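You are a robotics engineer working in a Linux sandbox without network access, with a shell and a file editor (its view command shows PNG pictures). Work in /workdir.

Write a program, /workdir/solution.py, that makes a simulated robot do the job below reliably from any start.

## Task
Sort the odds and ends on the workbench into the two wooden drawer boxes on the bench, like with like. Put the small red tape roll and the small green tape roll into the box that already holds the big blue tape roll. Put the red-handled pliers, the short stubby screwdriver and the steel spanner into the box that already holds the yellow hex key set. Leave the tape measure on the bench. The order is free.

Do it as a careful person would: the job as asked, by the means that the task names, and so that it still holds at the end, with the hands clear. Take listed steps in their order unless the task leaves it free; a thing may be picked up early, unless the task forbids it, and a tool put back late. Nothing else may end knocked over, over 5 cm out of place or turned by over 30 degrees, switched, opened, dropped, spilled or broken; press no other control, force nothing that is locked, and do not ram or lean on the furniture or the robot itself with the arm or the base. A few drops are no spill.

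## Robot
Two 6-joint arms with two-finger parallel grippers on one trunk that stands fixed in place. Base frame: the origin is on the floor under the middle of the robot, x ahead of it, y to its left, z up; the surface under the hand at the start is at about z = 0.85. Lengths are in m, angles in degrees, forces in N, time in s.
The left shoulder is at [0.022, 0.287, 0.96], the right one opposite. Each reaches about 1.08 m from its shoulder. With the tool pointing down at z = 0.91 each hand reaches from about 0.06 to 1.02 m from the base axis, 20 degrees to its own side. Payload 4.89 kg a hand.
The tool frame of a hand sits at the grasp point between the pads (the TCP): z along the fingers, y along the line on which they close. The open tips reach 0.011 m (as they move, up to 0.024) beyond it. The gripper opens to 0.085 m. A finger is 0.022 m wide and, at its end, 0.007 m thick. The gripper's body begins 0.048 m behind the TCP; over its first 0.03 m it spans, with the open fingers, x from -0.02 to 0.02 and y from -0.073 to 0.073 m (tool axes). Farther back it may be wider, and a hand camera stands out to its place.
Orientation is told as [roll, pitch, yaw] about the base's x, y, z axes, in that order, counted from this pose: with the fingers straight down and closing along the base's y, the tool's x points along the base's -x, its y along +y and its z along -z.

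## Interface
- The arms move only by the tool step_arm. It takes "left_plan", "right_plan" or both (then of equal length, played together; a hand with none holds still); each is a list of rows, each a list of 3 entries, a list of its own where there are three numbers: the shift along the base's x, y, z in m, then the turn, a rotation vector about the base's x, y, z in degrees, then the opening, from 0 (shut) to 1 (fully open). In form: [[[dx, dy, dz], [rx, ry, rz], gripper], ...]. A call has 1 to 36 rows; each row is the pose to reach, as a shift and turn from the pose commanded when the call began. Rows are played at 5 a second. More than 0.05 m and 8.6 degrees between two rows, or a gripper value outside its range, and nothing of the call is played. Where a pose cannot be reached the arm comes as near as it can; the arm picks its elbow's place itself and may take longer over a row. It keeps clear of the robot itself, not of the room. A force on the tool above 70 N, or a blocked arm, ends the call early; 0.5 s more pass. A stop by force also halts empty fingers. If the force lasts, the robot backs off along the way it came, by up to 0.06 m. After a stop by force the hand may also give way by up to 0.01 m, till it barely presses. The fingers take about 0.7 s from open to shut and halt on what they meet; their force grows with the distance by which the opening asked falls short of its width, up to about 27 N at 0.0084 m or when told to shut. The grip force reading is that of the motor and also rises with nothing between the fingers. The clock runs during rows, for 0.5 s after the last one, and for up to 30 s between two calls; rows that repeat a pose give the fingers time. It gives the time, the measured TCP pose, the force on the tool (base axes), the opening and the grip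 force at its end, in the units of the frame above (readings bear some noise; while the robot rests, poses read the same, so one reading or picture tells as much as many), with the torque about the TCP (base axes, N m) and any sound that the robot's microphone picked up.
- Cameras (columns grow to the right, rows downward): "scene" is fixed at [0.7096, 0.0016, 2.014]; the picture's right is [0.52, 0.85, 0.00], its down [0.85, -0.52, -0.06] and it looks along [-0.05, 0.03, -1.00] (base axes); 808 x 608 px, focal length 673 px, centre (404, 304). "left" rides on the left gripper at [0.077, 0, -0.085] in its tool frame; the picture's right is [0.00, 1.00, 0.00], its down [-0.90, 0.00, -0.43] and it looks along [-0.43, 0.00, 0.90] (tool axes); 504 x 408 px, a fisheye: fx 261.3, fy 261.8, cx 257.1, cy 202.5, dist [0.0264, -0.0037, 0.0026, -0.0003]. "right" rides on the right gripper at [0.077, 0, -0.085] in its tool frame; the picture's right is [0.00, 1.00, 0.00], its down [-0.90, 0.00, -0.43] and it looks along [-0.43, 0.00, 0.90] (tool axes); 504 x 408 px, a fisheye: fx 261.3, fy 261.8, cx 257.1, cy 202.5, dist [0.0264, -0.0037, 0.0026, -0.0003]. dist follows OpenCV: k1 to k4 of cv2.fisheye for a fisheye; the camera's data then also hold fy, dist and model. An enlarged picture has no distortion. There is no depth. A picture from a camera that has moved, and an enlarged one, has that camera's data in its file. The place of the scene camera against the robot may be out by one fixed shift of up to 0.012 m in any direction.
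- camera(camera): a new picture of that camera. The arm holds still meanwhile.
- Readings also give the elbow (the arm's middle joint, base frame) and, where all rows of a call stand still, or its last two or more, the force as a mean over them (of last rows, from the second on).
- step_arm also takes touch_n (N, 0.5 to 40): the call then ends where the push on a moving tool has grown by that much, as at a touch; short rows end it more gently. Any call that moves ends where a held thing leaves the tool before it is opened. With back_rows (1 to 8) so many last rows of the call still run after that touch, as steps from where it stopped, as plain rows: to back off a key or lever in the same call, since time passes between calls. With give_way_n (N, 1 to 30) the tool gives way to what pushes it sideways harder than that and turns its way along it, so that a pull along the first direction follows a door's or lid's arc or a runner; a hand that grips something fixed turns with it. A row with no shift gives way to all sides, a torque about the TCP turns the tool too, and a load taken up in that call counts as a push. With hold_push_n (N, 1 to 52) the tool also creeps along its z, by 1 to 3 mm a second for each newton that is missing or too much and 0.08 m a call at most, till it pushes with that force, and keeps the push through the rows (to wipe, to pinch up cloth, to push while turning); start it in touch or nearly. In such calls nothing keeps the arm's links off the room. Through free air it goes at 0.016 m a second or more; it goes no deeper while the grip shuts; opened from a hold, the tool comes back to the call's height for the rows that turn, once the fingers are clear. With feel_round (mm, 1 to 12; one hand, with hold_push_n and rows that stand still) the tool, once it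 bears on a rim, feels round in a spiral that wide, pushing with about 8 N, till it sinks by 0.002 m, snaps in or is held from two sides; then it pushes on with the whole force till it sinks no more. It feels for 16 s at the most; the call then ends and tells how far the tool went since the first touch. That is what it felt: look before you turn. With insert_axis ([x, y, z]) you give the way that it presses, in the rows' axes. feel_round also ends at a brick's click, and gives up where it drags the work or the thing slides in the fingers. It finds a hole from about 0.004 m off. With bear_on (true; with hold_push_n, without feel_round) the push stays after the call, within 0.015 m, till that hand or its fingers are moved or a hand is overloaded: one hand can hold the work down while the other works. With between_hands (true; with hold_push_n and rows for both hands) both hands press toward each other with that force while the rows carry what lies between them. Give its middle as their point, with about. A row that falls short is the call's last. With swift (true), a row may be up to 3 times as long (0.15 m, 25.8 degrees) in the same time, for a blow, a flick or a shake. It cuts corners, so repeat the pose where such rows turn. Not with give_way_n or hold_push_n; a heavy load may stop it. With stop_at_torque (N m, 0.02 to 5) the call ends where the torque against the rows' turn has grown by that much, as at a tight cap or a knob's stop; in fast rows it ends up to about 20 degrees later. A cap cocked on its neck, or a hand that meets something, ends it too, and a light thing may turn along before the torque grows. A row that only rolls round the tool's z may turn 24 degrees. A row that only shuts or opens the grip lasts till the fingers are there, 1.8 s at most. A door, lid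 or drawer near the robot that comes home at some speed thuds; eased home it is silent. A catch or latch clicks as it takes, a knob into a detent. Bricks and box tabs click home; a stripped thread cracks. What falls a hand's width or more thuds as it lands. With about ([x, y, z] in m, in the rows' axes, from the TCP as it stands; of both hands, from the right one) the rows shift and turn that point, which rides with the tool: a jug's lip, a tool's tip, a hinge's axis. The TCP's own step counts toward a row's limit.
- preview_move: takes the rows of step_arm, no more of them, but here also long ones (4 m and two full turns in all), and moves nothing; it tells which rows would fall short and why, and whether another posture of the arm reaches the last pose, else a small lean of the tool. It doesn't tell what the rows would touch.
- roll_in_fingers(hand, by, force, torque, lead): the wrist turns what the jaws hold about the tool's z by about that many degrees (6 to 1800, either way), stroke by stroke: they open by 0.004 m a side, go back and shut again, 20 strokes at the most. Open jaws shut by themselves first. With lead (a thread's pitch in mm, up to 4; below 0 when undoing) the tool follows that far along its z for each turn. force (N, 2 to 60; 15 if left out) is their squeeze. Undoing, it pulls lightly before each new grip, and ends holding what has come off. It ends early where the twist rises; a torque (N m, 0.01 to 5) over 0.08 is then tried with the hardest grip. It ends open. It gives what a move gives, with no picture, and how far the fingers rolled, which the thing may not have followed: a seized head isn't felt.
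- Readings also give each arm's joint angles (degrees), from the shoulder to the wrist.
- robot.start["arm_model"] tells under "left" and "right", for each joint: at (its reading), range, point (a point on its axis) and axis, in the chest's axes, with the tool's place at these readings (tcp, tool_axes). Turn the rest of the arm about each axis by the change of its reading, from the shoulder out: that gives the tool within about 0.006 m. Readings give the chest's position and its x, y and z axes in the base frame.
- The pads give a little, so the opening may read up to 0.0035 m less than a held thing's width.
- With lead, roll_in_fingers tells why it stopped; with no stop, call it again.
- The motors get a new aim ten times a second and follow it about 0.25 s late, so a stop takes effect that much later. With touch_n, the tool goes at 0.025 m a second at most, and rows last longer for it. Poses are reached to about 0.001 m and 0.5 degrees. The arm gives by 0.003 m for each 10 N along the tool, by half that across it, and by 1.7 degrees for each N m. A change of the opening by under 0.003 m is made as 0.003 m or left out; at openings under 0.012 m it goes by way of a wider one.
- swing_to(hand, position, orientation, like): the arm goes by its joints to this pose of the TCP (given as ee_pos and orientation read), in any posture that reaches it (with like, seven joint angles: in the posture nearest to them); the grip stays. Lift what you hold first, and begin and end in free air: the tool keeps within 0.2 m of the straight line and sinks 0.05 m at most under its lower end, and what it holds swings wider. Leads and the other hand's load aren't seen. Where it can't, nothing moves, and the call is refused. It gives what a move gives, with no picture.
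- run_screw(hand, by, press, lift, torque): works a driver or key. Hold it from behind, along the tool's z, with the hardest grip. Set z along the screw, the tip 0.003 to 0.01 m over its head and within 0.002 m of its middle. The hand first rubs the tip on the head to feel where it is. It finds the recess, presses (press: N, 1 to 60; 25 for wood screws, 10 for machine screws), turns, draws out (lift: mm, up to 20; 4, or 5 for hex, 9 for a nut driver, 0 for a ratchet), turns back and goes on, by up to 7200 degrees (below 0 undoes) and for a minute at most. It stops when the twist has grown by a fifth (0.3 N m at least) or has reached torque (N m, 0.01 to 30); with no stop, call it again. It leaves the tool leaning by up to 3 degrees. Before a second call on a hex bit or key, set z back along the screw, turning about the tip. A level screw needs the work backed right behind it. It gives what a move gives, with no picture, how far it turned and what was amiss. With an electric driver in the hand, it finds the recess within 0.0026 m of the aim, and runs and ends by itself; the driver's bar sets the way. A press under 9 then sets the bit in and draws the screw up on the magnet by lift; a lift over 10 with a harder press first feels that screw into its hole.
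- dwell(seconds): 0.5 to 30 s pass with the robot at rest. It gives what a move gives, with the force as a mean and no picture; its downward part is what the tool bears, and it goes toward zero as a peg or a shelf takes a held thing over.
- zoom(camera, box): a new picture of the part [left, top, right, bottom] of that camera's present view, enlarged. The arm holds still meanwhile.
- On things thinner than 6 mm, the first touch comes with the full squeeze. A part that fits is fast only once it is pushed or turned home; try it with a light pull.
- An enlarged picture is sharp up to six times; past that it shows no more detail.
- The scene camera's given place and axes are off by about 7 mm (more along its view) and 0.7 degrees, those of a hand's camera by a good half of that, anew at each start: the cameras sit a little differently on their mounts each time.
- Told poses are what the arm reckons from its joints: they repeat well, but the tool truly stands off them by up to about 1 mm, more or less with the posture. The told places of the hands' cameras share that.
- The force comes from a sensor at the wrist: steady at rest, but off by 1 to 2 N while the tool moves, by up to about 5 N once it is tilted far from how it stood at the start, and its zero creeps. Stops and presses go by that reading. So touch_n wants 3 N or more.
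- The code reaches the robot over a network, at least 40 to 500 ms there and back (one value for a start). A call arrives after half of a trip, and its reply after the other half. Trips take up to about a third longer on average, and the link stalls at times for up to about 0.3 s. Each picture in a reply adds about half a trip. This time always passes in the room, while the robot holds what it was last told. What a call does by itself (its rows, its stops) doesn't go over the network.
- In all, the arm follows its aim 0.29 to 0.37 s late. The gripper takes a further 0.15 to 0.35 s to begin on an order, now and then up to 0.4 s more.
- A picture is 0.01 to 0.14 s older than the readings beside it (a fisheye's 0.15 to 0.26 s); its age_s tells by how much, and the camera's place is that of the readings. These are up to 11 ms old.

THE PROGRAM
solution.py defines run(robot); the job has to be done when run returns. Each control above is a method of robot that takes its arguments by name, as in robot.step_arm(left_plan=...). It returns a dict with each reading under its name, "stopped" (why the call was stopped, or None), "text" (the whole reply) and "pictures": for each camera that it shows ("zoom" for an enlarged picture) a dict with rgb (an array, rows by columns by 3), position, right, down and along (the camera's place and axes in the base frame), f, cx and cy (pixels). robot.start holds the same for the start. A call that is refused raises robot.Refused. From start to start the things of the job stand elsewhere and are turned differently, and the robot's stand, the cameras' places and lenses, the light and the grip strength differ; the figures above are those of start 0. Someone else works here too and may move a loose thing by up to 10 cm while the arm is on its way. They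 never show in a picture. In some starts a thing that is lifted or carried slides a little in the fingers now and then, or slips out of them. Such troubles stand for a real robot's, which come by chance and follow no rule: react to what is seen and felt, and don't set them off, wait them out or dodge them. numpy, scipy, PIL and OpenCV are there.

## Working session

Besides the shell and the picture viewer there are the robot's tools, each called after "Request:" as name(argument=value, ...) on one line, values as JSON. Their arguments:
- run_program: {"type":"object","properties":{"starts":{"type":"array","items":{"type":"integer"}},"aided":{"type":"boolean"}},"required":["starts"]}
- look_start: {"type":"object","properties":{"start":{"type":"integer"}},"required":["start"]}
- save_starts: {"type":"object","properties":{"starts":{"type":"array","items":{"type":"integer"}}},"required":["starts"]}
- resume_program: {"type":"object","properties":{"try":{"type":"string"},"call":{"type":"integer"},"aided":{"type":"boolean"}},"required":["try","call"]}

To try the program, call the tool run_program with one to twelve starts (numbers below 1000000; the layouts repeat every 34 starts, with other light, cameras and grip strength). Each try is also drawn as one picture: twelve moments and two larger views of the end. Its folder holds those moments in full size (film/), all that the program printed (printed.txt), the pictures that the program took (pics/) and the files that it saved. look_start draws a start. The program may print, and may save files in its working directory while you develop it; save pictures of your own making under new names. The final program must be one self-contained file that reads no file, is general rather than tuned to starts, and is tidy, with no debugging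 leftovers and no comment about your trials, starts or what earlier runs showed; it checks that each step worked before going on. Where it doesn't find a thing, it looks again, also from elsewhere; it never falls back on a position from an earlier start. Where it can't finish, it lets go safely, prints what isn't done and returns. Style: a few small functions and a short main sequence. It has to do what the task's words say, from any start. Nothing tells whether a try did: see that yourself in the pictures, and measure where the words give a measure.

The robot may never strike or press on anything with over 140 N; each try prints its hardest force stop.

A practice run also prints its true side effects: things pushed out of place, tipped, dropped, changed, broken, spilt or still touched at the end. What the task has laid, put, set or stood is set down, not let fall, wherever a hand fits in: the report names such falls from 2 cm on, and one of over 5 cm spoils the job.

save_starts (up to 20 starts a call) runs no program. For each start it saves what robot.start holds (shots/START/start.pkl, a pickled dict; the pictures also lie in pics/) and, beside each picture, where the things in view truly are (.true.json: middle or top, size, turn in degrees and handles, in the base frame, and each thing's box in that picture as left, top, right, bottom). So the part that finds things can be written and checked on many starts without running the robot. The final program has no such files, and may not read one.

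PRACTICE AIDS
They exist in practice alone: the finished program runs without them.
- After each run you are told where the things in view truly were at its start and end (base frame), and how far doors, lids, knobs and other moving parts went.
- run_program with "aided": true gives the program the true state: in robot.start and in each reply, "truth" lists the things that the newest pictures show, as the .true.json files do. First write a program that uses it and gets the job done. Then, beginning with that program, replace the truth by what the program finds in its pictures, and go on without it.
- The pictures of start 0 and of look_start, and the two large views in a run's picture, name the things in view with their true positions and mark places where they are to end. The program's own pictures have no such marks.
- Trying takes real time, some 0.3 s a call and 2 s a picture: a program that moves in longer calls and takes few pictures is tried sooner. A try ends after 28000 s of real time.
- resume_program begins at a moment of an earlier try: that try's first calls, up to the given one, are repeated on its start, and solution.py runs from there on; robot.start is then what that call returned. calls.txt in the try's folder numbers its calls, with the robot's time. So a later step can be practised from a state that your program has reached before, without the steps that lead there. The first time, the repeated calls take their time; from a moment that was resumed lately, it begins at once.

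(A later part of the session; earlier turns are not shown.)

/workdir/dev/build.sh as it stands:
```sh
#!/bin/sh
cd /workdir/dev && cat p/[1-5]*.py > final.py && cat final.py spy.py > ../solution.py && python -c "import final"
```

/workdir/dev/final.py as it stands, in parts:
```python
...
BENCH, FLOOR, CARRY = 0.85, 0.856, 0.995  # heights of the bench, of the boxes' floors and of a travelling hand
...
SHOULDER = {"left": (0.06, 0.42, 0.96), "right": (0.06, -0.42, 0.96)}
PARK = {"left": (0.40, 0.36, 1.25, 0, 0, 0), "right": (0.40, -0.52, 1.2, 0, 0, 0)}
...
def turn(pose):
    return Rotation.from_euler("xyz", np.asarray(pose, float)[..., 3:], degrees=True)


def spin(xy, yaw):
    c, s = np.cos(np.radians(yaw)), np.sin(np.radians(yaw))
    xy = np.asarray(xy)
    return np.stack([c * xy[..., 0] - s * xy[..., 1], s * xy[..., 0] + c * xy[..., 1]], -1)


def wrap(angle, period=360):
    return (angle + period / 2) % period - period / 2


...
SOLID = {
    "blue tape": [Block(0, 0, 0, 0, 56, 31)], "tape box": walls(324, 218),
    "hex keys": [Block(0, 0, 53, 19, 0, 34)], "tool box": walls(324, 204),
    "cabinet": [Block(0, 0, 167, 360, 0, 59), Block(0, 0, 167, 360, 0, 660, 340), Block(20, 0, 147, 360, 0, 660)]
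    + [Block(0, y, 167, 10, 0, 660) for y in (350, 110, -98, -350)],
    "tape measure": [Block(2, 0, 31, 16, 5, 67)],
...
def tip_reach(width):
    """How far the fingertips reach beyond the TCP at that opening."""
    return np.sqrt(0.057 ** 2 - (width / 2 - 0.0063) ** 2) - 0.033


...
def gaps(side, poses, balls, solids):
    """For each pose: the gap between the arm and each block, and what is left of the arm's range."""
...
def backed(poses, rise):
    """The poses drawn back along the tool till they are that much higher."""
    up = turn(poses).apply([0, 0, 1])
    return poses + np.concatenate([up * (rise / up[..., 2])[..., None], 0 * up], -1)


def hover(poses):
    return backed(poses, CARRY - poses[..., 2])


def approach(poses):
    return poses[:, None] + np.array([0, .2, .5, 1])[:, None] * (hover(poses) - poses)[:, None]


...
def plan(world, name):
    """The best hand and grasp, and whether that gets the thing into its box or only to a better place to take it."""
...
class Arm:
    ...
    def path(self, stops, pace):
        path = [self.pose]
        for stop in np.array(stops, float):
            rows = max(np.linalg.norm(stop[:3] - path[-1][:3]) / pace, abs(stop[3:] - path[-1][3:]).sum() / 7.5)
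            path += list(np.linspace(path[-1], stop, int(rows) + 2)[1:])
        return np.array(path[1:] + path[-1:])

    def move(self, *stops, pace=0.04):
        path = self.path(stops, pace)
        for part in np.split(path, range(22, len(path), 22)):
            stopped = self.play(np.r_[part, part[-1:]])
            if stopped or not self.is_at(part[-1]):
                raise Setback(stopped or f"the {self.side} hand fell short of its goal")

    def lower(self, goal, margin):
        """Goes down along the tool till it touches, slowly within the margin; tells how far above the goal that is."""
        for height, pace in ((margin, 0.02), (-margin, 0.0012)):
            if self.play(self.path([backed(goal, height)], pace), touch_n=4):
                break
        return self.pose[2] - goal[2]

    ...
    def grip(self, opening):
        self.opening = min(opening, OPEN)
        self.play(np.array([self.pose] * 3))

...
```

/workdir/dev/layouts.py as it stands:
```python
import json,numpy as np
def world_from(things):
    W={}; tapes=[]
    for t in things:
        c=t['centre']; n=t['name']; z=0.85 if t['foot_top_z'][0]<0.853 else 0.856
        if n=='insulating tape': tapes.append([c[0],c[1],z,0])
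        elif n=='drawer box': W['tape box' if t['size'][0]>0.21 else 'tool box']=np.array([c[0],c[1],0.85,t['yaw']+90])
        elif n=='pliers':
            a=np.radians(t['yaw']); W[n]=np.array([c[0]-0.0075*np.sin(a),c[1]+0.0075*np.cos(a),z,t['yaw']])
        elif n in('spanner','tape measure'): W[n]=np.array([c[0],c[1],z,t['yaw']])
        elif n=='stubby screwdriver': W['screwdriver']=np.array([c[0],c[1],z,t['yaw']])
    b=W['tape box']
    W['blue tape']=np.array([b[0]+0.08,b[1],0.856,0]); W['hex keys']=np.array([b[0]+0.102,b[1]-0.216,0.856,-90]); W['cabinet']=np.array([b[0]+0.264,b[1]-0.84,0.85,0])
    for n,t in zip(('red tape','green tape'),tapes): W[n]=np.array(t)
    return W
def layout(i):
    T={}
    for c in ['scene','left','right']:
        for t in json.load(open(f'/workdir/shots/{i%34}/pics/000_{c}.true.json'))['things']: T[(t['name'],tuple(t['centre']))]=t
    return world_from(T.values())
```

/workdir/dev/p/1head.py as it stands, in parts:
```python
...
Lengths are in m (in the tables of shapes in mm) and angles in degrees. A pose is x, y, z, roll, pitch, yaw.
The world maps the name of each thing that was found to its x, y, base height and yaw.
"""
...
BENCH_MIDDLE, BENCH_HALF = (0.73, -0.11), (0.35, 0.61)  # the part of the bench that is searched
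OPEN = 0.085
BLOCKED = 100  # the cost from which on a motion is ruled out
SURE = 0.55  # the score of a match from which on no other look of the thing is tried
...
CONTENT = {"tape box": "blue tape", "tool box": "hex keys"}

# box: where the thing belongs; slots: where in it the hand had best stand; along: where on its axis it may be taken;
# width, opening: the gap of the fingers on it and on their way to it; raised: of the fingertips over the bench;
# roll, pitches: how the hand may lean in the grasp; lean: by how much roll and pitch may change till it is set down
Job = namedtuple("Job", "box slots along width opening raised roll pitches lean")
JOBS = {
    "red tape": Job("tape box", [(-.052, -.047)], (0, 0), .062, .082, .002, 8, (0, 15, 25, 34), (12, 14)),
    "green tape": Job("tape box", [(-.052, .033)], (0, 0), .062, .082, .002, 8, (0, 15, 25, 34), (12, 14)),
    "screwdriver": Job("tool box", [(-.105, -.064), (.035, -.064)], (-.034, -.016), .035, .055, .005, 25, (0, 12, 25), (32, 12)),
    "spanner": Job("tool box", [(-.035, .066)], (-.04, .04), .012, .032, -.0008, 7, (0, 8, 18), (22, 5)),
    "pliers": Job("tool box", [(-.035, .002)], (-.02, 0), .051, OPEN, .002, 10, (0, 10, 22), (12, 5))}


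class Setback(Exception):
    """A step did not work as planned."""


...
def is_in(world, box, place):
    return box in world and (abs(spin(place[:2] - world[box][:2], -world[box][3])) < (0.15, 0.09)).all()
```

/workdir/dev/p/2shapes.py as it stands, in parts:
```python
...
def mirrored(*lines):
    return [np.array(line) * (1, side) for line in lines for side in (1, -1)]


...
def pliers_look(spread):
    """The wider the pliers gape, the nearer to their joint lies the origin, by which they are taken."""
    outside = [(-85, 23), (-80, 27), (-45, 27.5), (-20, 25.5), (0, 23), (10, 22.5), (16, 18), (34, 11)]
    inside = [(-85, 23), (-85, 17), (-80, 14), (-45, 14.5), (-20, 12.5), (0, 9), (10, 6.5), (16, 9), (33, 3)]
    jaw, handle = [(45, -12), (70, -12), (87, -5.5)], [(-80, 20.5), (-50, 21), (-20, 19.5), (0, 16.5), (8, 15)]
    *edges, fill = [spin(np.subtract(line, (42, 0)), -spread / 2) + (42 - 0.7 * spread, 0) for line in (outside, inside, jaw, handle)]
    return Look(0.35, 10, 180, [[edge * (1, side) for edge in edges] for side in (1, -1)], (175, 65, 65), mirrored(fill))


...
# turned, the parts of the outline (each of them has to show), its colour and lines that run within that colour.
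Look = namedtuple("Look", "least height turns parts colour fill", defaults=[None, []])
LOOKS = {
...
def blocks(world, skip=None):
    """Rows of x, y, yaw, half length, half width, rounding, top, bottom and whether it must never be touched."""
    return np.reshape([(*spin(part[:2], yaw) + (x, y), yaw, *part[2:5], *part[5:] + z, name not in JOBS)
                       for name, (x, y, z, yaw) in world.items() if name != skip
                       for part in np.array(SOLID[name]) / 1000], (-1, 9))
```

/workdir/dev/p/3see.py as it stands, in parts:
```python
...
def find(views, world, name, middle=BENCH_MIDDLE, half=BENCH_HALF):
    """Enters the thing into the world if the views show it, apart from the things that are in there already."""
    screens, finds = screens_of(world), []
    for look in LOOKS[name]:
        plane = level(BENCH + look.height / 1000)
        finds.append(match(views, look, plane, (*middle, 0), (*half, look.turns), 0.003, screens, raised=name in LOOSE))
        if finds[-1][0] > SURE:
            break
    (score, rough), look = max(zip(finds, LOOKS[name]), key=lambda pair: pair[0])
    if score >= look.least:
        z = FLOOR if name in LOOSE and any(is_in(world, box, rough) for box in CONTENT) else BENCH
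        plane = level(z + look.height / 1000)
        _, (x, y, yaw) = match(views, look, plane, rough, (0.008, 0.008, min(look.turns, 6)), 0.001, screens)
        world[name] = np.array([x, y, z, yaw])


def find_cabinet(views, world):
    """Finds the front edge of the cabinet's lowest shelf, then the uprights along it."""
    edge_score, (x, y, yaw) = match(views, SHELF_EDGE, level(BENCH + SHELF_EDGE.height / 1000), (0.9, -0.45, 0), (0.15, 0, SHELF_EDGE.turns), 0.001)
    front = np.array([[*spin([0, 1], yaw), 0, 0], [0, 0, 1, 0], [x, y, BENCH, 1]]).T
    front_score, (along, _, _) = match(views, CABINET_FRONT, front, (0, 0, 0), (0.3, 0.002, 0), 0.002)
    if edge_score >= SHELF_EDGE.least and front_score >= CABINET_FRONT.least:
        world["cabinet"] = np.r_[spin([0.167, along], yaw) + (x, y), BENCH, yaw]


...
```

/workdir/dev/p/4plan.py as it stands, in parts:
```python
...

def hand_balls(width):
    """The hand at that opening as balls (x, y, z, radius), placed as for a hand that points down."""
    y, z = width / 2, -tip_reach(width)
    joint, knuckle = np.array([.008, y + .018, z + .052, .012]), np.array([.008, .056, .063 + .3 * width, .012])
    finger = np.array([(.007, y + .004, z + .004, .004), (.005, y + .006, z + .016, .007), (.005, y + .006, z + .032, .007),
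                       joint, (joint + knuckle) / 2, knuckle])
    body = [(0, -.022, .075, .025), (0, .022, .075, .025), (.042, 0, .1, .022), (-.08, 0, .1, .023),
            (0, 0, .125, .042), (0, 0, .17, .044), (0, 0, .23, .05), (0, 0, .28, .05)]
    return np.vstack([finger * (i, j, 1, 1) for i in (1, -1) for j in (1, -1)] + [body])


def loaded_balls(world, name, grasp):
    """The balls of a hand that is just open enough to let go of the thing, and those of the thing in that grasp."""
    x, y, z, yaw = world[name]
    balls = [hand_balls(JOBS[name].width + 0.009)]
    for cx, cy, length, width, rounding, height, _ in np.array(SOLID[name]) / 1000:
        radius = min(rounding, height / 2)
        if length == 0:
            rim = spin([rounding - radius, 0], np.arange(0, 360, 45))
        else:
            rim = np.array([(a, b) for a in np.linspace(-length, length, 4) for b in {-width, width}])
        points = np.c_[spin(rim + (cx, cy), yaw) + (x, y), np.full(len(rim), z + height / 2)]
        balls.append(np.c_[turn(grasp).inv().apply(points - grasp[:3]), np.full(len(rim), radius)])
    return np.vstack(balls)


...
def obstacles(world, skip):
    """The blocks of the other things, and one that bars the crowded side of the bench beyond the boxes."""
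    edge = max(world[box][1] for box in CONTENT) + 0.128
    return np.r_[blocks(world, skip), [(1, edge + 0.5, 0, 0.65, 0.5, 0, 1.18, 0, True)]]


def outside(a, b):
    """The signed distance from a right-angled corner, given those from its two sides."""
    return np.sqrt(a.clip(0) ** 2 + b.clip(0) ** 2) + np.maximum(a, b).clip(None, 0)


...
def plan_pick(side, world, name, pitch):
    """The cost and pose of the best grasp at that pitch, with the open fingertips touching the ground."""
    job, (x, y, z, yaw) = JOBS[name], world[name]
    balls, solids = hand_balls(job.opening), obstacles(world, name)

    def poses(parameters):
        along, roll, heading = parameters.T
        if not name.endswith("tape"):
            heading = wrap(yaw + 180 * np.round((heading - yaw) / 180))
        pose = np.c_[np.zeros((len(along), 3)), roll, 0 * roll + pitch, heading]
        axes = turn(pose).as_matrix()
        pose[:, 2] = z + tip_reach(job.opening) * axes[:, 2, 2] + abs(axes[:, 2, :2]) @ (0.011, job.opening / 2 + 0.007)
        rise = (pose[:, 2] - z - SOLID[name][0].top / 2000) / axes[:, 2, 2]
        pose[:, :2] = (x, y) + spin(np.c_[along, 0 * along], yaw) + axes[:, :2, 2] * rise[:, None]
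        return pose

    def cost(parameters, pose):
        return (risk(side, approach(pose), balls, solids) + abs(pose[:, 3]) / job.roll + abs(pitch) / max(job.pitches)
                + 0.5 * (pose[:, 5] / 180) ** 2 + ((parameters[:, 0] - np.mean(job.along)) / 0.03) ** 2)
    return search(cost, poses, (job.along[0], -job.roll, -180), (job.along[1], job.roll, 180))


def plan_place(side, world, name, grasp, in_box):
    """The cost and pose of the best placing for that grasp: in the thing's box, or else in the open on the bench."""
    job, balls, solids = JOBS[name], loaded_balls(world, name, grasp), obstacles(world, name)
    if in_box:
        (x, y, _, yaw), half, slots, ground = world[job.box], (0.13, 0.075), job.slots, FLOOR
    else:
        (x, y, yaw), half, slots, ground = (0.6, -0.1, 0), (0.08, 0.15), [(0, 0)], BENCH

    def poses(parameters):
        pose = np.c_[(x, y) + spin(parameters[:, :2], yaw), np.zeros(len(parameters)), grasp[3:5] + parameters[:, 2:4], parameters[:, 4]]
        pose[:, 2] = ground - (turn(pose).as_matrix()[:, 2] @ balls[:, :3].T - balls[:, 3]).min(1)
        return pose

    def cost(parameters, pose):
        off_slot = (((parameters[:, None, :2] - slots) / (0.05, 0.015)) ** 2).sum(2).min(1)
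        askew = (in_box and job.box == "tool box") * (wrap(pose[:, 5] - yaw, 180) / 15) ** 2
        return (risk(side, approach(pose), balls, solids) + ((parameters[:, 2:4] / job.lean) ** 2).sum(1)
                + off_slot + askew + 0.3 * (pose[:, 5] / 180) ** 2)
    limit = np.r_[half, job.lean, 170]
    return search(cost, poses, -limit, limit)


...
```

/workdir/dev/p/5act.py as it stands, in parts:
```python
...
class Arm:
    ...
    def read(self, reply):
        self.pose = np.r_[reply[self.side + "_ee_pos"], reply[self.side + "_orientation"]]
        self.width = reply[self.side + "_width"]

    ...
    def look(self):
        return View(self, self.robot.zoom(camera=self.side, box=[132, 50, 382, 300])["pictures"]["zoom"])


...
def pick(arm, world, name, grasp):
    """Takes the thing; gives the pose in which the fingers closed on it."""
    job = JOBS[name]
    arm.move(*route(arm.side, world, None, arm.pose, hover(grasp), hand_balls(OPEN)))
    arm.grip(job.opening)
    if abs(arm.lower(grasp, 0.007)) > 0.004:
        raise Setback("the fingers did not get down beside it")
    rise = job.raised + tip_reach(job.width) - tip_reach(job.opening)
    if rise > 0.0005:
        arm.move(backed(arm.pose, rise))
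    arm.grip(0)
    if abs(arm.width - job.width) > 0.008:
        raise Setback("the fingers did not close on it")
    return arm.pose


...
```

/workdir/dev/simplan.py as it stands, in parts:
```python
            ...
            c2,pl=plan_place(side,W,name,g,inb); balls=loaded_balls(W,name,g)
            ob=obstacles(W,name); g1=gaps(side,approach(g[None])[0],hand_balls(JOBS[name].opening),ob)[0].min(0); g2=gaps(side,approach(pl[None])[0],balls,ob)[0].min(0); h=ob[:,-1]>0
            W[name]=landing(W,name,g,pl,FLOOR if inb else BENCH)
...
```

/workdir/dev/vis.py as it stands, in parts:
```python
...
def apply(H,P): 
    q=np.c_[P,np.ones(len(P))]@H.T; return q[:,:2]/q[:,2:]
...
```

```bash
cd /workdir/dev && cat > exp1.py <<'E'

np.set_printoptions(precision=4, suppress=True, linewidth=250)
LOG = open('log.txt', 'w')
def log(*a): print(*a, file=LOG, flush=True)
def tip_depth(axes, width): return tip_reach(width) * axes[2, 2] + abs(axes[2, :2]) @ (0.011, width / 2 + 0.007)
def truth(robot, name, cam='right'):
    for c in (cam, 'scene'):
        for t in robot.camera(camera=c)['truth']:
            if t['name'] == name: return t
def run(robot):
    arms = {s: Arm(robot, s) for s in SHOULDER}; arms['left'].move(PARK['left']); arm = arms['right']
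    box = max(t['centre'][0] for t in robot.start['truth'] if t['name'] == 'drawer box')
    if box < 0.75:
        name = 'spanner'; raised = -0.0008
        trials = [(a, .012 if abs(a) < .05 else .02 if a < .07 else .029, .016, 0, 0) for a in (-.0765, -.06, .06, .073)]
        trials += [(0, .012, .014, r, p) for r, p in ((3, 0), (5, 0), (7, 0), (0, 25), (0, 34), (3, 18), (5, 18), (3, 30), (-5, -18))]
        trials += [(a, .0206 if a < 0 else .029, .016, r, p) for a in (-.0765, .073) for r, p in ((0, 25), (0, -25), (7, 0))]
    else:
        name = 'pliers'; raised = 0.0005
        trials = [(a, .024, .016, 0, 0) for a in (.042, .055, .068)] + [(.045, .024, .016, r, p) for r, p in ((8, 0), (14, 0), (0, 25), (0, -25), (6, 34))]
        trials += [(-.01, .052, .014, r, p) for r, p in ((4, 0), (6, 0), (8, 0), (0, 25), (0, 34), (5, 22), (-5, -22))] + [(a, .054, .014, 0, 0) for a in (-.04, -.06)]
    t = truth(robot, name, 'scene')
    for along, width, room, roll, pitch in trials:
        c, yaw = np.array(t['centre']), t['yaw']
        if name == 'pliers': c[:2] += spin([0, 0.0075], yaw)
        opening = width + room; pose = np.array([0, 0, 0, roll, pitch, wrap(yaw, 180)], float); axes = turn(pose).as_matrix()
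        pose[2] = BENCH + tip_depth(axes, opening)
        pose[:2] = c[:2] + spin([along, 0], yaw) + axes[:2, 2] * (pose[2] - BENCH - SOLID[name][0].top / 2000) / axes[2, 2]
        try:
            arm.move(backed(pose, .08)); arm.grip(opening); early = arm.lower(pose, .005)
            rise = raised + tip_depth(axes, width) - tip_depth(axes, opening)
            if rise > .0005: arm.move(backed(arm.pose, rise))
            arm.grip(0); g = arm.pose.copy(); w = arm.width; up = backed(g, .08)
            arm.move(up, pace=.015); arm.move(up + (-.06, .06, 0, 0, 0, 10), up, pace=.03)
            h = truth(robot, name); w2 = arm.width; e2 = arm.lower(g, .008)
            log(name, 'along', along, 'roll', roll, 'pitch', pitch, '| early', round(early, 4), 'w', w, w2, 'tilt', h['tilt'], 'z', h['foot_top_z'], 'down', round(e2, 4), 'size', h['size'])
        except Setback as why:
            log(name, 'along', along, 'roll', roll, 'pitch', pitch, 'FAILED', arm.width, str(why)[:70])
        arm.grip(opening); arm.move(backed(arm.pose, .94 - arm.pose[2]), pace=.02); t = truth(robot, name)
        log('      now', t['centre'], t['yaw'], t['tilt'], t['size'])
    arm.move(hover(arm.pose))
E
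cat final.py exp1.py > ../solution.py; python - <<'E'
import sys; sys.path.insert(0,'/workdir/dev')
from layouts import layout
import numpy as np
np.set_printoptions(precision=3,suppress=True,linewidth=200)
for i in range(20):
    W=layout(i); print(i,W['tape box'][:2],'tm',W['tape measure'][:2],'sp',W['spanner'][[0,1,3]],'pl',W['pliers'][[0,1,3]],'sc',W['screwdriver'][[0,1,3]])
E
```

```text
0 [0.781 0.344] tm [ 0.69 -0.34] sp [  0.825  -0.256 -72.   ] pl [  0.543  -0.241 121.   ] sc [ 0.809 -0.393  9.   ]
1 [0.731 0.244] tm [ 0.64 -0.44] sp [  0.752  -0.314 -65.   ] pl [ 0.502 -0.305 55.   ] sc [   0.64    -0.328 -137.   ]
2 [0.731 0.344] tm [ 0.64 -0.34] sp [  0.639  -0.151 170.   ] pl [  0.501  -0.312 105.   ] sc [ 0.691 -0.27  94.   ]
3 [0.731 0.294] tm [ 0.64 -0.39] sp [  0.734  -0.262 -88.   ] pl [ 0.488 -0.32  84.   ] sc [ 0.617 -0.204 45.   ]
4 [0.831 0.294] tm [ 0.74 -0.39] sp [  0.828  -0.362 -79.   ] pl [ 0.611 -0.374 17.   ] sc [   0.599   -0.201 -136.   ]
5 [0.831 0.294] tm [ 0.74 -0.39] sp [ 0.789 -0.249 88.   ] pl [  0.634  -0.42  127.   ] sc [  0.702  -0.232 136.   ]
6 [0.781 0.294] tm [ 0.69 -0.39] sp [  0.807  -0.328 104.   ] pl [  0.587  -0.414 106.   ] sc [  0.686  -0.204 -57.   ]
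7 [0.781 0.344] tm [ 0.69 -0.34] sp [  0.792  -0.403 -52.   ] pl [  0.606  -0.468 -80.   ] sc [ 0.673 -0.222 87.   ]
8 [0.781 0.344] tm [ 0.69 -0.34] sp [  0.799  -0.227 -50.   ] pl [  0.564  -0.2   -76.   ] sc [ 0.668 -0.162 52.   ]
9 [0.831 0.294] tm [ 0.74 -0.39] sp [ 0.855 -0.253 78.   ] pl [ 0.606 -0.377 61.   ] sc [ 0.741 -0.289 21.   ]
10 [0.781 0.294] tm [ 0.69 -0.39] sp [ 0.744 -0.382 96.   ] pl [ 0.587 -0.514 18.   ] sc [  0.556  -0.39  -36.   ]
11 [0.781 0.344] tm [ 0.69 -0.34] sp [   0.797   -0.349 -107.   ] pl [ 0.592 -0.404 78.   ] sc [ 0.567 -0.156 98.   ]
12 [0.781 0.344] tm [ 0.69 -0.34] sp [  0.761  -0.245 -78.   ] pl [  0.553  -0.385 138.   ] sc [   0.584   -0.216 -127.   ]
13 [0.731 0.244] tm [ 0.64 -0.44] sp [  0.75  -0.28 -90.  ] pl [  0.526  -0.475 -36.   ] sc [   0.669   -0.321 -140.   ]
14 [0.731 0.344] tm [ 0.64 -0.34] sp [ 0.756 -0.148 81.   ] pl [  0.489  -0.362 172.   ] sc [ 0.609 -0.174 -8.   ]
15 [0.781 0.294] tm [ 0.69 -0.39] sp [  0.771  -0.244 -75.   ] pl [ 0.549 -0.361  6.   ] sc [ 0.616 -0.212 91.   ]
16 [0.781 0.344] tm [ 0.69 -0.34] sp [ 0.792 -0.233 93.   ] pl [ 0.611 -0.438 92.   ] sc [  0.785  -0.389 169.   ]
17 [0.831 0.294] tm [ 0.74 -0.39] sp [  0.856  -0.357 120.   ] pl [ 0.608 -0.427 99.   ] sc [   0.721   -0.204 -179.   ]
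18 [0.781 0.294] tm [ 0.69 -0.39] sp [  0.602  -0.249 -78.   ] pl [  0.554  -0.454 178.   ] sc [ 0.807 -0.278 68.   ]
19 [0.731 0.344] tm [ 0.64 -0.34] sp [  0.732  -0.259 -92.   ] pl [ 0.501 -0.325 93.   ] sc [ 0.579 -0.237 89.   ]
```

Request:
run_program(starts=[2,8], aided=true)

```text
start 2: the program ran to its end; ended at 411 s after 206 calls; force stops 0; side effects: spanner was dropped, not set down; spanner was let fall 6 cm into its place; picture: runs/010_start2/film.png
truly, at the start (base frame, m): insulating tape middle [0.497, -0.064, 0.859], turned 99.0 degrees; drawer box middle [0.731, 0.344, 0.89], turned -90.0 degrees; insulating tape middle [0.511, 0.077, 0.859], turned 123.0 degrees; pliers middle [0.508, -0.31, 0.858], turned 105.0 degrees; drawer box middle [0.733, 0.128, 0.89], turned -89.0 degrees; stubby screwdriver middle [0.691, -0.27, 0.866], turned 94.0 degrees; spanner middle [0.639, -0.151, 0.854], turned 170.0 degrees; tape measure middle [0.64, -0.34, 0.883], turned -90.0 degrees; beech cabinet middle [0.995, -0.496, 1.18], turned -90.0 degrees
truly, at the end (base frame, m): insulating tape middle [0.497, -0.064, 0.859], turned 99.0 degrees; drawer box middle [0.731, 0.344, 0.89], turned -90.0 degrees; insulating tape middle [0.511, 0.077, 0.859], turned 123.0 degrees; pliers middle [0.508, -0.31, 0.858], turned 105.0 degrees; drawer box middle [0.733, 0.128, 0.89], turned -89.0 degrees; stubby screwdriver middle [0.691, -0.27, 0.866], turned 94.0 degrees; spanner middle [0.688, -0.163, 0.854], turned -175.0 degrees; tape measure middle [0.64, -0.34, 0.883], turned -90.0 degrees; drawer front middle [0.373, 0.594, 0.955], turned -90.0 degrees; drawer front middle [0.353, 0.602, 0.955], turned -90.0 degrees; drawer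 front middle [0.477, 0.592, 0.942], turned -90.0 degrees; hex key set middle [0.833, 0.128, 0.87], turned -90.0 degrees; drawer front middle [0.534, 0.592, 0.958], turned -90.0 degrees; cabinet door middle [0.663, 0.59, 1.035], turned -90.0 degrees; cabinet door middle [0.682, 0.596, 1.036], turned -90.0 degrees

start 8: the program ran to its end; ended at 458 s after 230 calls; force stops 0; side effects: pliers was dropped, not set down; pliers was let fall 5 cm into its place; picture: runs/010_start8/film.png
truly, at the start (base frame, m): insulating tape middle [0.62, -0.036, 0.859], turned 132.0 degrees; drawer box middle [0.781, 0.344, 0.89], turned -90.0 degrees; insulating tape middle [0.779, -0.085, 0.859], turned 152.0 degrees; pliers middle [0.557, -0.202, 0.858], turned -76.0 degrees; drawer box middle [0.783, 0.128, 0.89], turned -89.0 degrees; stubby screwdriver middle [0.668, -0.162, 0.866], turned 52.0 degrees; spanner middle [0.799, -0.227, 0.854], turned -50.0 degrees; tape measure middle [0.69, -0.34, 0.883], turned -90.0 degrees
truly, at the end (base frame, m): insulating tape middle [0.62, -0.036, 0.859], turned 132.0 degrees; drawer box middle [0.781, 0.344, 0.89], turned -90.0 degrees; insulating tape middle [0.779, -0.085, 0.859], turned 152.0 degrees; pliers middle [0.507, -0.222, 0.858], turned -73.0 degrees; drawer box middle [0.783, 0.128, 0.89], turned -89.0 degrees; stubby screwdriver middle [0.668, -0.162, 0.866], turned 52.0 degrees; spanner middle [0.799, -0.227, 0.854], turned -50.0 degrees; tape measure middle [0.69, -0.34, 0.883], turned -90.0 degrees; drawer front middle [0.423, 0.594, 0.955], turned -90.0 degrees; drawer front middle [0.403, 0.602, 0.955], turned -90.0 degrees; drawer front middle [0.526, 0.592, 0.942],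 turned -90.0 degrees; drawer front middle [0.584, 0.592, 0.958], turned -90.0 degrees; cabinet door middle [0.713, 0.59, 1.035], turned -90.0 degrees
```

```bash
cd /workdir/runs; cat 010_start2/log.txt 010_start8/log.txt | grep -v "now" | cut -c1-170; grep now 010_start8/log.txt | cut -c1-90 | head -20
```

```text
spanner along -0.0765 roll 0 pitch 0 | early 0.0068 w 0.0 0.0 tilt 1 z [0.848, 0.859] down -0.0049 size [0.174, 0.03, 0.009]
spanner along -0.06 roll 0 pitch 0 | early 0.001 w 0.0156 0.0156 tilt 1 z [0.927, 0.94] down 0.0001 size [0.174, 0.03, 0.009]
spanner along 0.06 roll 0 pitch 0 FAILED 0.0 stopped in row 7 (right hand): the held thing left the tool; the comma
spanner along 0.073 roll 0 pitch 0 | early 0.0009 w 0.0297 0.0297 tilt 5 z [0.915, 0.938] down 0.0001 size [0.174, 0.03, 0.009]
spanner along 0 roll 3 pitch 0 | early 0.0009 w 0.0136 0.0136 tilt 1 z [0.928, 0.94] down 0.0002 size [0.174, 0.03, 0.009]
spanner along 0 roll 5 pitch 0 | early 0.0006 w 0.0136 0.0136 tilt 1 z [0.928, 0.939] down 0.0001 size [0.174, 0.03, 0.009]
spanner along 0 roll 7 pitch 0 | early 0.0006 w 0.0136 0.0136 tilt 2 z [0.927, 0.941] down 0.0003 size [0.174, 0.03, 0.009]
spanner along 0 roll 0 pitch 25 FAILED 0.0136 stopped in row 3 (right hand): the arm was blocked; the commanded pose
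spanner along 0 roll 0 pitch 34 FAILED 0.0264 stopped in row 2 (right hand): the arm was blocked; the commanded pose
spanner along 0 roll 3 pitch 18 | early 0.0006 w 0.0136 0.0132 tilt 1 z [0.928, 0.939] down 0.0 size [0.174, 0.03, 0.009]
spanner along 0 roll 5 pitch 18 | early 0.0006 w 0.0132 0.0132 tilt 1 z [0.927, 0.94] down 0.0 size [0.174, 0.03, 0.009]
spanner along 0 roll 3 pitch 30 FAILED 0.0264 stopped in row 4 (right hand): the arm was blocked (forearm on somethi
spanner along 0 roll -5 pitch -18 FAILED 0.0 stopped in row 8 (right hand): the held thing left the tool; the comma
spanner along -0.0765 roll 0 pitch 25 FAILED 0.026 stopped in row 7 (right hand): the arm was blocked; the commanded pose
spanner along -0.0765 roll 0 pitch -25 | early 0.001 w 0.0187 0.0187 tilt 0 z [0.93, 0.939] down 0.0002 size [0.174, 0.03, 0.009]
spanner along -0.0765 roll 7 pitch 0 | early 0.0006 w 0.0191 0.0187 tilt 6 z [0.915, 0.94] down 0.0009 size [0.174, 0.03, 0.009]
spanner along 0.073 roll 0 pitch 25 FAILED 0.0 stopped in row 4 (right hand): the held thing left the tool; the comma
spanner along 0.073 roll 0 pitch -25 FAILED 0.0 stopped in row 3 (right hand): the held thing left the tool; the comma
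spanner along 0.073 roll 7 pitch 0 | early 0.0005 w 0.0 0.0 tilt 1 z [0.848, 0.859] down 0.0002 size [0.174, 0.03, 0.009]
pliers along 0.042 roll 0 pitch 0 FAILED 0.0 stopped in row 6 (right hand): the held thing left the tool; the comma
pliers along 0.055 roll 0 pitch 0 | early 0.0003 w 0.0248 0.0248 tilt 1 z [0.928, 0.947] down 0.0004 size [0.173, 0.04, 0.016]
pliers along 0.068 roll 0 pitch 0 | early 0.0002 w 0.0248 0.0248 tilt 7 z [0.911, 0.949] down 0.0002 size [0.173, 0.04, 0.016]
pliers along 0.045 roll 8 pitch 0 | early -0.0001 w 0.028 0.0272 tilt 24 z [0.882, 0.967] down 0.0433 size [0.173, 0.04, 0.016]
pliers along 0.045 roll 14 pitch 0 | early -0.0004 w 0.0272 0.0267 tilt 11 z [0.907, 0.956] down 0.0006 size [0.173, 0.04, 0.016]
pliers along 0.045 roll 0 pitch 25 | early -0.0001 w 0.0235 0.0235 tilt 1 z [0.928, 0.948] down 0.0006 size [0.173, 0.04, 0.016]
pliers along 0.045 roll 0 pitch -25 | early 0.0003 w 0.0285 0.0272 tilt 45 z [0.846, 0.98] down 0.078 size [0.173, 0.04, 0.016]
pliers along 0.045 roll 6 pitch 34 | early 0.0001 w 0.0248 0.0245 tilt 8 z [0.91, 0.951] down 0.0015 size [0.173, 0.04, 0.016]
pliers along -0.01 roll 4 pitch 0 | early -0.0002 w 0.0525 0.0525 tilt 1 z [0.929, 0.948] down -0.0001 size [0.173, 0.04, 0.016]
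pliers along -0.01 roll 6 pitch 0 | early -0.0002 w 0.052 0.052 tilt 1 z [0.928, 0.947] down 0.0005 size [0.173, 0.04, 0.016]
pliers along -0.01 roll 8 pitch 0 | early -0.0004 w 0.0515 0.0515 tilt 1 z [0.928, 0.947] down 0.0149 size [0.173, 0.04, 0.016]
pliers along -0.01 roll 0 pitch 25 FAILED 0.0053 stopped in row 8 (right hand): the held thing left the tool; the comma
pliers along -0.01 roll 0 pitch 34 | early -0.0 w 0.05 0.05 tilt 1 z [0.928, 0.947] down 0.0004 size [0.173, 0.04, 0.016]
pliers along -0.01 roll 5 pitch 22 | early 0.0 w 0.05 0.05 tilt 1 z [0.929, 0.946] down 0.0003 size [0.173, 0.04, 0.016]
pliers along -0.01 roll -5 pitch -22 | early -0.0004 w 0.0525 0.0525 tilt 1 z [0.929, 0.947] down 0.0003 size [0.173, 0.04, 0.016]
pliers along -0.04 roll 0 pitch 0 | early -0.0002 w 0.0553 0.0553 tilt 1 z [0.927, 0.946] down 0.002 size [0.173, 0.04, 0.016]
pliers along -0.06 roll 0 pitch 0 | early 0.0001 w 0.0553 0.0553 tilt 1 z [0.929, 0.947] down 0.0003 size [0.173, 0.04, 0.016]
      now [0.514, -0.175, 0.858] -70.0 1 [0.173, 0.04, 0.016]
      now [0.514, -0.174, 0.858] -71.0 1 [0.173, 0.04, 0.016]
      now [0.514, -0.174, 0.858] -71.0 1 [0.173, 0.04, 0.016]
      now [0.512, -0.186, 0.858] -74.0 1 [0.173, 0.04, 0.016]
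      now [0.511, -0.185, 0.858] -74.0 1 [0.173, 0.04, 0.016]
      now [0.511, -0.184, 0.858] -75.0 1 [0.173, 0.04, 0.016]
      now [0.509, -0.186, 0.858] -76.0 1 [0.173, 0.04, 0.016]
      now [0.512, -0.185, 0.858] -80.0 1 [0.173, 0.04, 0.016]
      now [0.512, -0.185, 0.858] -80.0 1 [0.173, 0.04, 0.016]
      now [0.512, -0.185, 0.858] -81.0 1 [0.173, 0.04, 0.016]
      now [0.523, -0.182, 0.858] -77.0 1 [0.173, 0.04, 0.016]
      now [0.507, -0.221, 0.858] -73.0 1 [0.173, 0.04, 0.016]
      now [0.507, -0.221, 0.858] -73.0 1 [0.173, 0.04, 0.016]
      now [0.507, -0.221, 0.858] -73.0 1 [0.173, 0.04, 0.016]
      now [0.506, -0.222, 0.858] -73.0 1 [0.173, 0.04, 0.016]
      now [0.507, -0.222, 0.858] -73.0 1 [0.173, 0.04, 0.016]
      now [0.507, -0.222, 0.858] -73.0 1 [0.173, 0.04, 0.016]
```

```bash
cd /workdir/dev && python - <<'E'
def sub(p,*pairs):
    s=open(p).read()
    for a,b in pairs:
        assert s.count(a)==1,(p,a,s.count(a))
        s=s.replace(a,b)
    open(p,'w').write(s)
s=open('p/1head.py').read()
old=s[s.index('# box: where the thing belongs'):s.index('class Setback')]
sub('p/1head.py',(old,'''# box: where the thing belongs; slots: where in it the hand had best stand; along: where on its axis it may be taken;
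# width: its width there; raised: how far the fingertips close above the ground; roll, pitches: how the hand may lean
# as it takes the thing; lean: by how much the hand's roll and pitch may change till it sets the thing down
Job = namedtuple("Job", "box slots along width raised roll pitches lean")
JOBS = {
    "red tape": Job("tape box", [(-.052, -.047)], (0, 0), .062, .002, 8, (0, 15, 25, 34), (12, 14)),
    "green tape": Job("tape box", [(-.052, .033)], (0, 0), .062, .002, 8, (0, 15, 25, 34), (12, 14)),
    "screwdriver": Job("tool box", [(-.105, -.064), (.035, -.064)], (-.034, -.016), .035, .005, 25, (0, 12, 25, 34), (32, 12)),
    "spanner": Job("tool box", [(-.035, .066)], (-.055, .045), .013, -.0008, 3, (0, 8, 16, 24), (22, 5)),
    "pliers": Job("tool box", [(-.035, .002)], (-.045, .005), .052, .0005, 5, (0, 12, 22, 32), (12, 5))}


'''),("to its x, y, base height and yaw.","to its x, y, base height, yaw and gape (that of open pliers)."),
("OPEN = 0.085\n","OPEN, PLAY = 0.085, 0.014  # the widest opening, and by how much the fingers open wider than a thing\n"))
sub('p/2shapes.py',("(42 - 0.7 * spread, 0)","(42 - 0.45 * spread, 0)"),("(175, 65, 65), mirrored(fill))","(175, 65, 65), mirrored(fill), spread)"),
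('"least height turns parts colour fill", defaults=[None, []]','"least height turns parts colour fill gape", defaults=[None, [], 0]'),
("for name, (x, y, z, yaw) in world.items()","for name, (x, y, z, yaw, _) in world.items()"))
sub('p/3see.py',("world[name] = np.array([x, y, z, yaw])","world[name] = np.array([x, y, z, yaw, look.gape / 1000])"),("(x, y), BENCH, yaw]","(x, y), BENCH, yaw, 0]"))
sub('p/4plan.py',("    x, y, z, yaw = world[name]\n    balls = [hand","    x, y, z, yaw, _ = world[name]\n    balls = [hand"),
('''def hand_balls(width):''','''def tip_depth(pose, width):
    """How far the lowest corner of the fingertips lies under the TCP at that opening."""
    return abs(turn(pose).as_matrix()[..., 2, :]) @ (0.011, width / 2 + 0.007, tip_reach(width))


def opening_for(world, name):
    return min(JOBS[name].width + PLAY + world[name][4], OPEN)


def hand_balls(width):'''),
('''    job, (x, y, z, yaw) = JOBS[name], world[name]
    balls, solids = hand_balls(job.opening), obstacles(world, name)
''','''    job, (x, y, z, yaw, gape), opening = JOBS[name], world[name], opening_for(world, name)
    balls, solids = hand_balls(opening), obstacles(world, name)
    first, last = (0, 0) if gape else job.along
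'''),
('''        axes = turn(pose).as_matrix()
        pose[:, 2] = z + tip_reach(job.opening) * axes[:, 2, 2] + abs(axes[:, 2, :2]) @ (0.011, job.opening / 2 + 0.007)
        rise = (pose[:, 2] - z - SOLID[name][0].top / 2000) / axes[:, 2, 2]
        pose[:, :2] = (x, y) + spin(np.c_[along, 0 * along], yaw) + axes[:, :2, 2] * rise[:, None]
        return pose
''','''        half_height = SOLID[name][0].top / 2000
        pose[:, :2], pose[:, 2] = (x, y) + spin(np.c_[along, 0 * along], yaw), z + half_height
        return backed(pose, tip_depth(pose, opening) - half_height)
'''),
("(job.along[0], -job.roll, -180), (job.along[1], job.roll, 180)","(first, -job.roll, -180), (last, job.roll, 180)"),
("(x, y, _, yaw), half","(x, y, _, yaw, _), half"))
sub('p/5act.py',("    job = JOBS[name]\n    arm.move(*route","    job, opening = JOBS[name], opening_for(world, name)\n    arm.move(*route"),("arm.grip(job.opening)","arm.grip(opening)"),
("job.raised + tip_reach(job.width) - tip_reach(job.opening)","job.raised + tip_depth(grasp, job.width) - tip_depth(grasp, opening)"))
E
cat >> pt.py <<'E'
_layout=layout
def layout(i):
    W={n:np.r_[v,0] for n,v in _layout(i).items()}; W['blue tape'][2]=W['hex keys'][2]=BENCH; return W
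def landing(world, name, grasp, place, floor):
    mid = place[:3] + (turn(place) * turn(grasp).inv()).apply(world[name][:3] - grasp[:3])
    return np.array([mid[0], mid[1], floor, wrap(world[name][3] + place[5] - grasp[5]),0])
def clearance(W,name):
    g=np.r_[W[name][:3],0,0,0]; b=loaded_balls(W,name,g)[len(hand_balls(.05)):]
    at=b[:,:3]+g[:3]; out=[]
    for cx,cy,yaw,l,w,r,top,bot,_ in obstacles(W,name):
        if bot>BENCH: continue
        q=abs(spin(at[:,:2]-(cx,cy),-yaw)); out.append((outside(q[:,0]-l,q[:,1]-w)-r-b[:,3]).min())
    return min(out)
E
sed -i '/^def landing/,+2d; s/JOBS\[name\].opening/opening_for(W,name)/' simplan.py
cat > stat.py <<'E'
exec(open('/workdir/dev/pt.py').read())
rng=np.random.default_rng(int(sys.argv[1])); bad=[]
for k in range(int(sys.argv[2])):
    i=rng.integers(20); W=layout(i); name=list(JOBS)[k%5]
    if name not in W: continue
    for n in list(JOBS)[:k%5]: W.pop(n,None)
    base=W[name].copy()
    for _ in range(100):
        W[name]=base+np.r_[spin([rng.uniform(.05,.1),0],rng.uniform(0,360)),0,rng.uniform(-25,25),0]
        if clearance(W,name)>.008 and W[name][0]>W['tape box'][0]-.29 and not any(is_in(W,b,W[name]) for b in CONTENT): break
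    c=min(plan_pick(side,W,name,sg*p)[0] for p in JOBS[name].pitches for sg in ((1,-1) if p else (1,)) for side in SHOULDER)
    bad.append((name,i,c,W))
    if c>=BLOCKED: print(name,i,W[name][[0,1,3]],'clear',round(clearance(W,name),3),'cost',round(c),flush=True)
for n in JOBS: print(n,sum(b[0]==n for b in bad),'blocked',sum(b[0]==n and b[2]>=BLOCKED for b in bad))
pickle.dump(bad,open(f'stat{sys.argv[1]}.pkl','wb'))
E
(python stat.py 1 150 > o1.txt 2>&1 &); python stat.py 2 150; sleep 10; cat o1.txt
```

```text
red tape 30 blocked 0
green tape 30 blocked 0
screwdriver 30 blocked 0
spanner 30 blocked 0
pliers 30 blocked 0
screwdriver 18 [ 0.851 -0.249 91.159] clear 0.01 cost 115
spanner 4 [  0.895  -0.373 -95.49 ] clear 0.016 cost 129
red tape 30 blocked 0
green tape 30 blocked 0
screwdriver 30 blocked 1
spanner 30 blocked 1
pliers 30 blocked 0
```

```bash
cd /workdir/dev && ./build.sh && cat > t3.py <<'E'
exec(open('/workdir/dev/pt.py').read())
W=layout(6); W['pliers'][[0,1,3]]=.62,-.403,113
for n in list(JOBS)[:4]: W.pop(n)
r=plan(W,'pliers'); print(r,plan_pick(r[0],W,'pliers',r[1][4])[0])
W=layout(2); W['spanner'][[0,1,3]]=.68,-.16,175
for p in (18,25,34):
    g=np.array([[.68,-.16,.875,0,p,-5]],float); gp,_=gaps('right',approach(g)[0],hand_balls(.026),obstacles(W,'spanner')); print(p,gp.min(1))
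E
(python simplan.py 0 1 2 3 4 5 6 7 8 9 > o1.txt 2>&1 &); python t3.py; python simplan.py 10 11 12 13 14 15 16 17 18 19 > o2.txt; sleep 15; cat o1.txt o2.txt | awk '/^---/{printf "\n%s: ",$2; next}{printf "%s | ", $0}' | sed 's/  */ /g; s/ place [0-9.]* \[[^]]*\] -*[0-9]* gap/ ->/g; s/ [0-9]*s |/ |/g'
```

```text
('left', array([  0.613,  -0.39 ,   0.873,  -5.   ,  32.   , 113.   ]), True) 6.131824626332743
18 [ 0.013  0.005 -0.008 -0.027]
25 [-0.017 -0.026 -0.047 -0.076]
34 [-0.032 -0.034 -0.058 -0.095]

0: screwd r [0 0 9] gap 30/53 -> 12/114 | spanne r [ 2 0 -72] gap 13/167 -> 15/20 | pliers l [ 0 0 -59] gap 86/232 -> 18/9 | 
1: screwd l [-12 0 43] gap 56/58 -> 13/118 | spanne r [ 0 0 -65] gap 26/165 -> 13/28 | pliers l [ 0 0 55] gap 91/248 -> 20/9 | 
2: screwd r [-14 -34 -86] gap 14/33 -> 13/104 | spanne l [ 0 0 -10] gap 89/138 -> 14/27 | pliers l [ 0 12 105] gap 52/271 -> 22/9 | 
3: screwd l [ 0 0 45] gap 82/67 -> 13/105 | spanne r [ 0 0 -88] gap 40/173 -> 14/27 | pliers l [ 0 -12 -96] gap 71/209 -> 18/6 | 
4: screwd l [ 0 0 44] gap 115/119 -> 13/127 | spanne r [ 0 -8 101] gap 15/100 -> 14/29 | pliers r [ 0 0 17] gap 79/402 -> 20/9 | 
5: screwd l [ 0 -12 -44] gap 71/32 -> 12/115 | spanne r [ 0 0 88] gap 44/158 -> 14/27 | pliers r [ 0 0 -53] gap 19/425 -> 21/4 | 
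6: screwd l [ 0 0 -57] gap 76/100 -> 13/110 | spanne r [ 0 0 -76] gap 18/159 -> 12/29 | pliers r [ 0 0 -74] gap 16/356 -> 20/5 | 
7: screwd l [-8 0 87] gap 36/85 -> 13/114 | spanne r [ 0 0 -52] gap 28/123 -> 14/28 | pliers r [ 0 0 -80] gap 45/422 -> 18/4 | 
8: screwd l [ 0 0 52] gap 76/33 -> 12/119 | spanne r [ 0 0 -50] gap 32/162 -> 13/30 | pliers l [ 0 0 -76] gap 120/199 -> 18/6 | 
9: screwd l [-18 0 21] gap 20/51 -> 12/109 | spanne r [ 0 0 78] gap 21/159 -> 14/28 | pliers r [ 0 0 61] gap 60/370 -> 19/4 | 
10: screwd r [ 0 0 -36] gap 88/84 -> 14/110 | spanne r [ 0 -24 96] gap 16/54 -> 10/26 | pliers r [ 0 0 18] gap 92/484 -> 18/4 | 
11: screwd l [ 0 0 -82] gap 116/125 -> 12/122 | spanne r [ 0 0 73] gap 18/134 -> 14/28 | pliers r [ 0 0 78] gap 47/464 -> 18/6 | 
12: screwd l [ 0 0 53] gap 72/103 -> 13/126 | spanne r [ 0 0 -78] gap 39/174 -> 13/29 | pliers r [ 0 0 -42] gap 48/445 -> 20/4 | 
13: screwd l [-14 0 40] gap 69/29 -> 13/118 | spanne r [ 0 0 90] gap 19/202 -> 14/28 | pliers r [ 0 0 -36] gap 59/411 -> 20/9 | 
14: screwd l [ 0 0 -8] gap 81/127 -> 13/110 | spanne r [ 0 -8 81] gap 19/186 -> 13/28 | pliers r [ 0 0 -8] gap 63/377 -> 19/9 | 
15: screwd l [ 0 0 -89] gap 87/83 -> 13/119 | spanne r [ 0 0 -75] gap 45/129 -> 14/28 | pliers r [0 0 6] gap 89/378 -> 18/6 | 
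16: screwd r [ 7 -12 -11] gap 18/42 -> 10/112 | spanne r [ 0 0 -87] gap 32/166 -> 14/21 | pliers r [ 0 0 -88] gap 56/454 -> 17/3 | 
17: screwd l [-13 0 1] gap 92/74 -> 13/131 | spanne r [ 0 0 -60] gap 20/180 -> 15/26 | pliers r [ 0 0 -81] gap 46/428 -> 19/4 | 
18: screwd r [ 0 0 68] gap 24/121 -> 14/114 | spanne r [ 0 0 -78] gap 88/158 -> 14/28 | pliers r [ 0 0 -2] gap 58/414 -> 19/10 | 
19: screwd l [ 0 0 89] gap 23/32 -> 12/109 | spanne r [ 0 0 88] gap 41/164 -> 14/29 | pliers r [ 0 0 -87] gap 52/336 -> 19/9 | 
```

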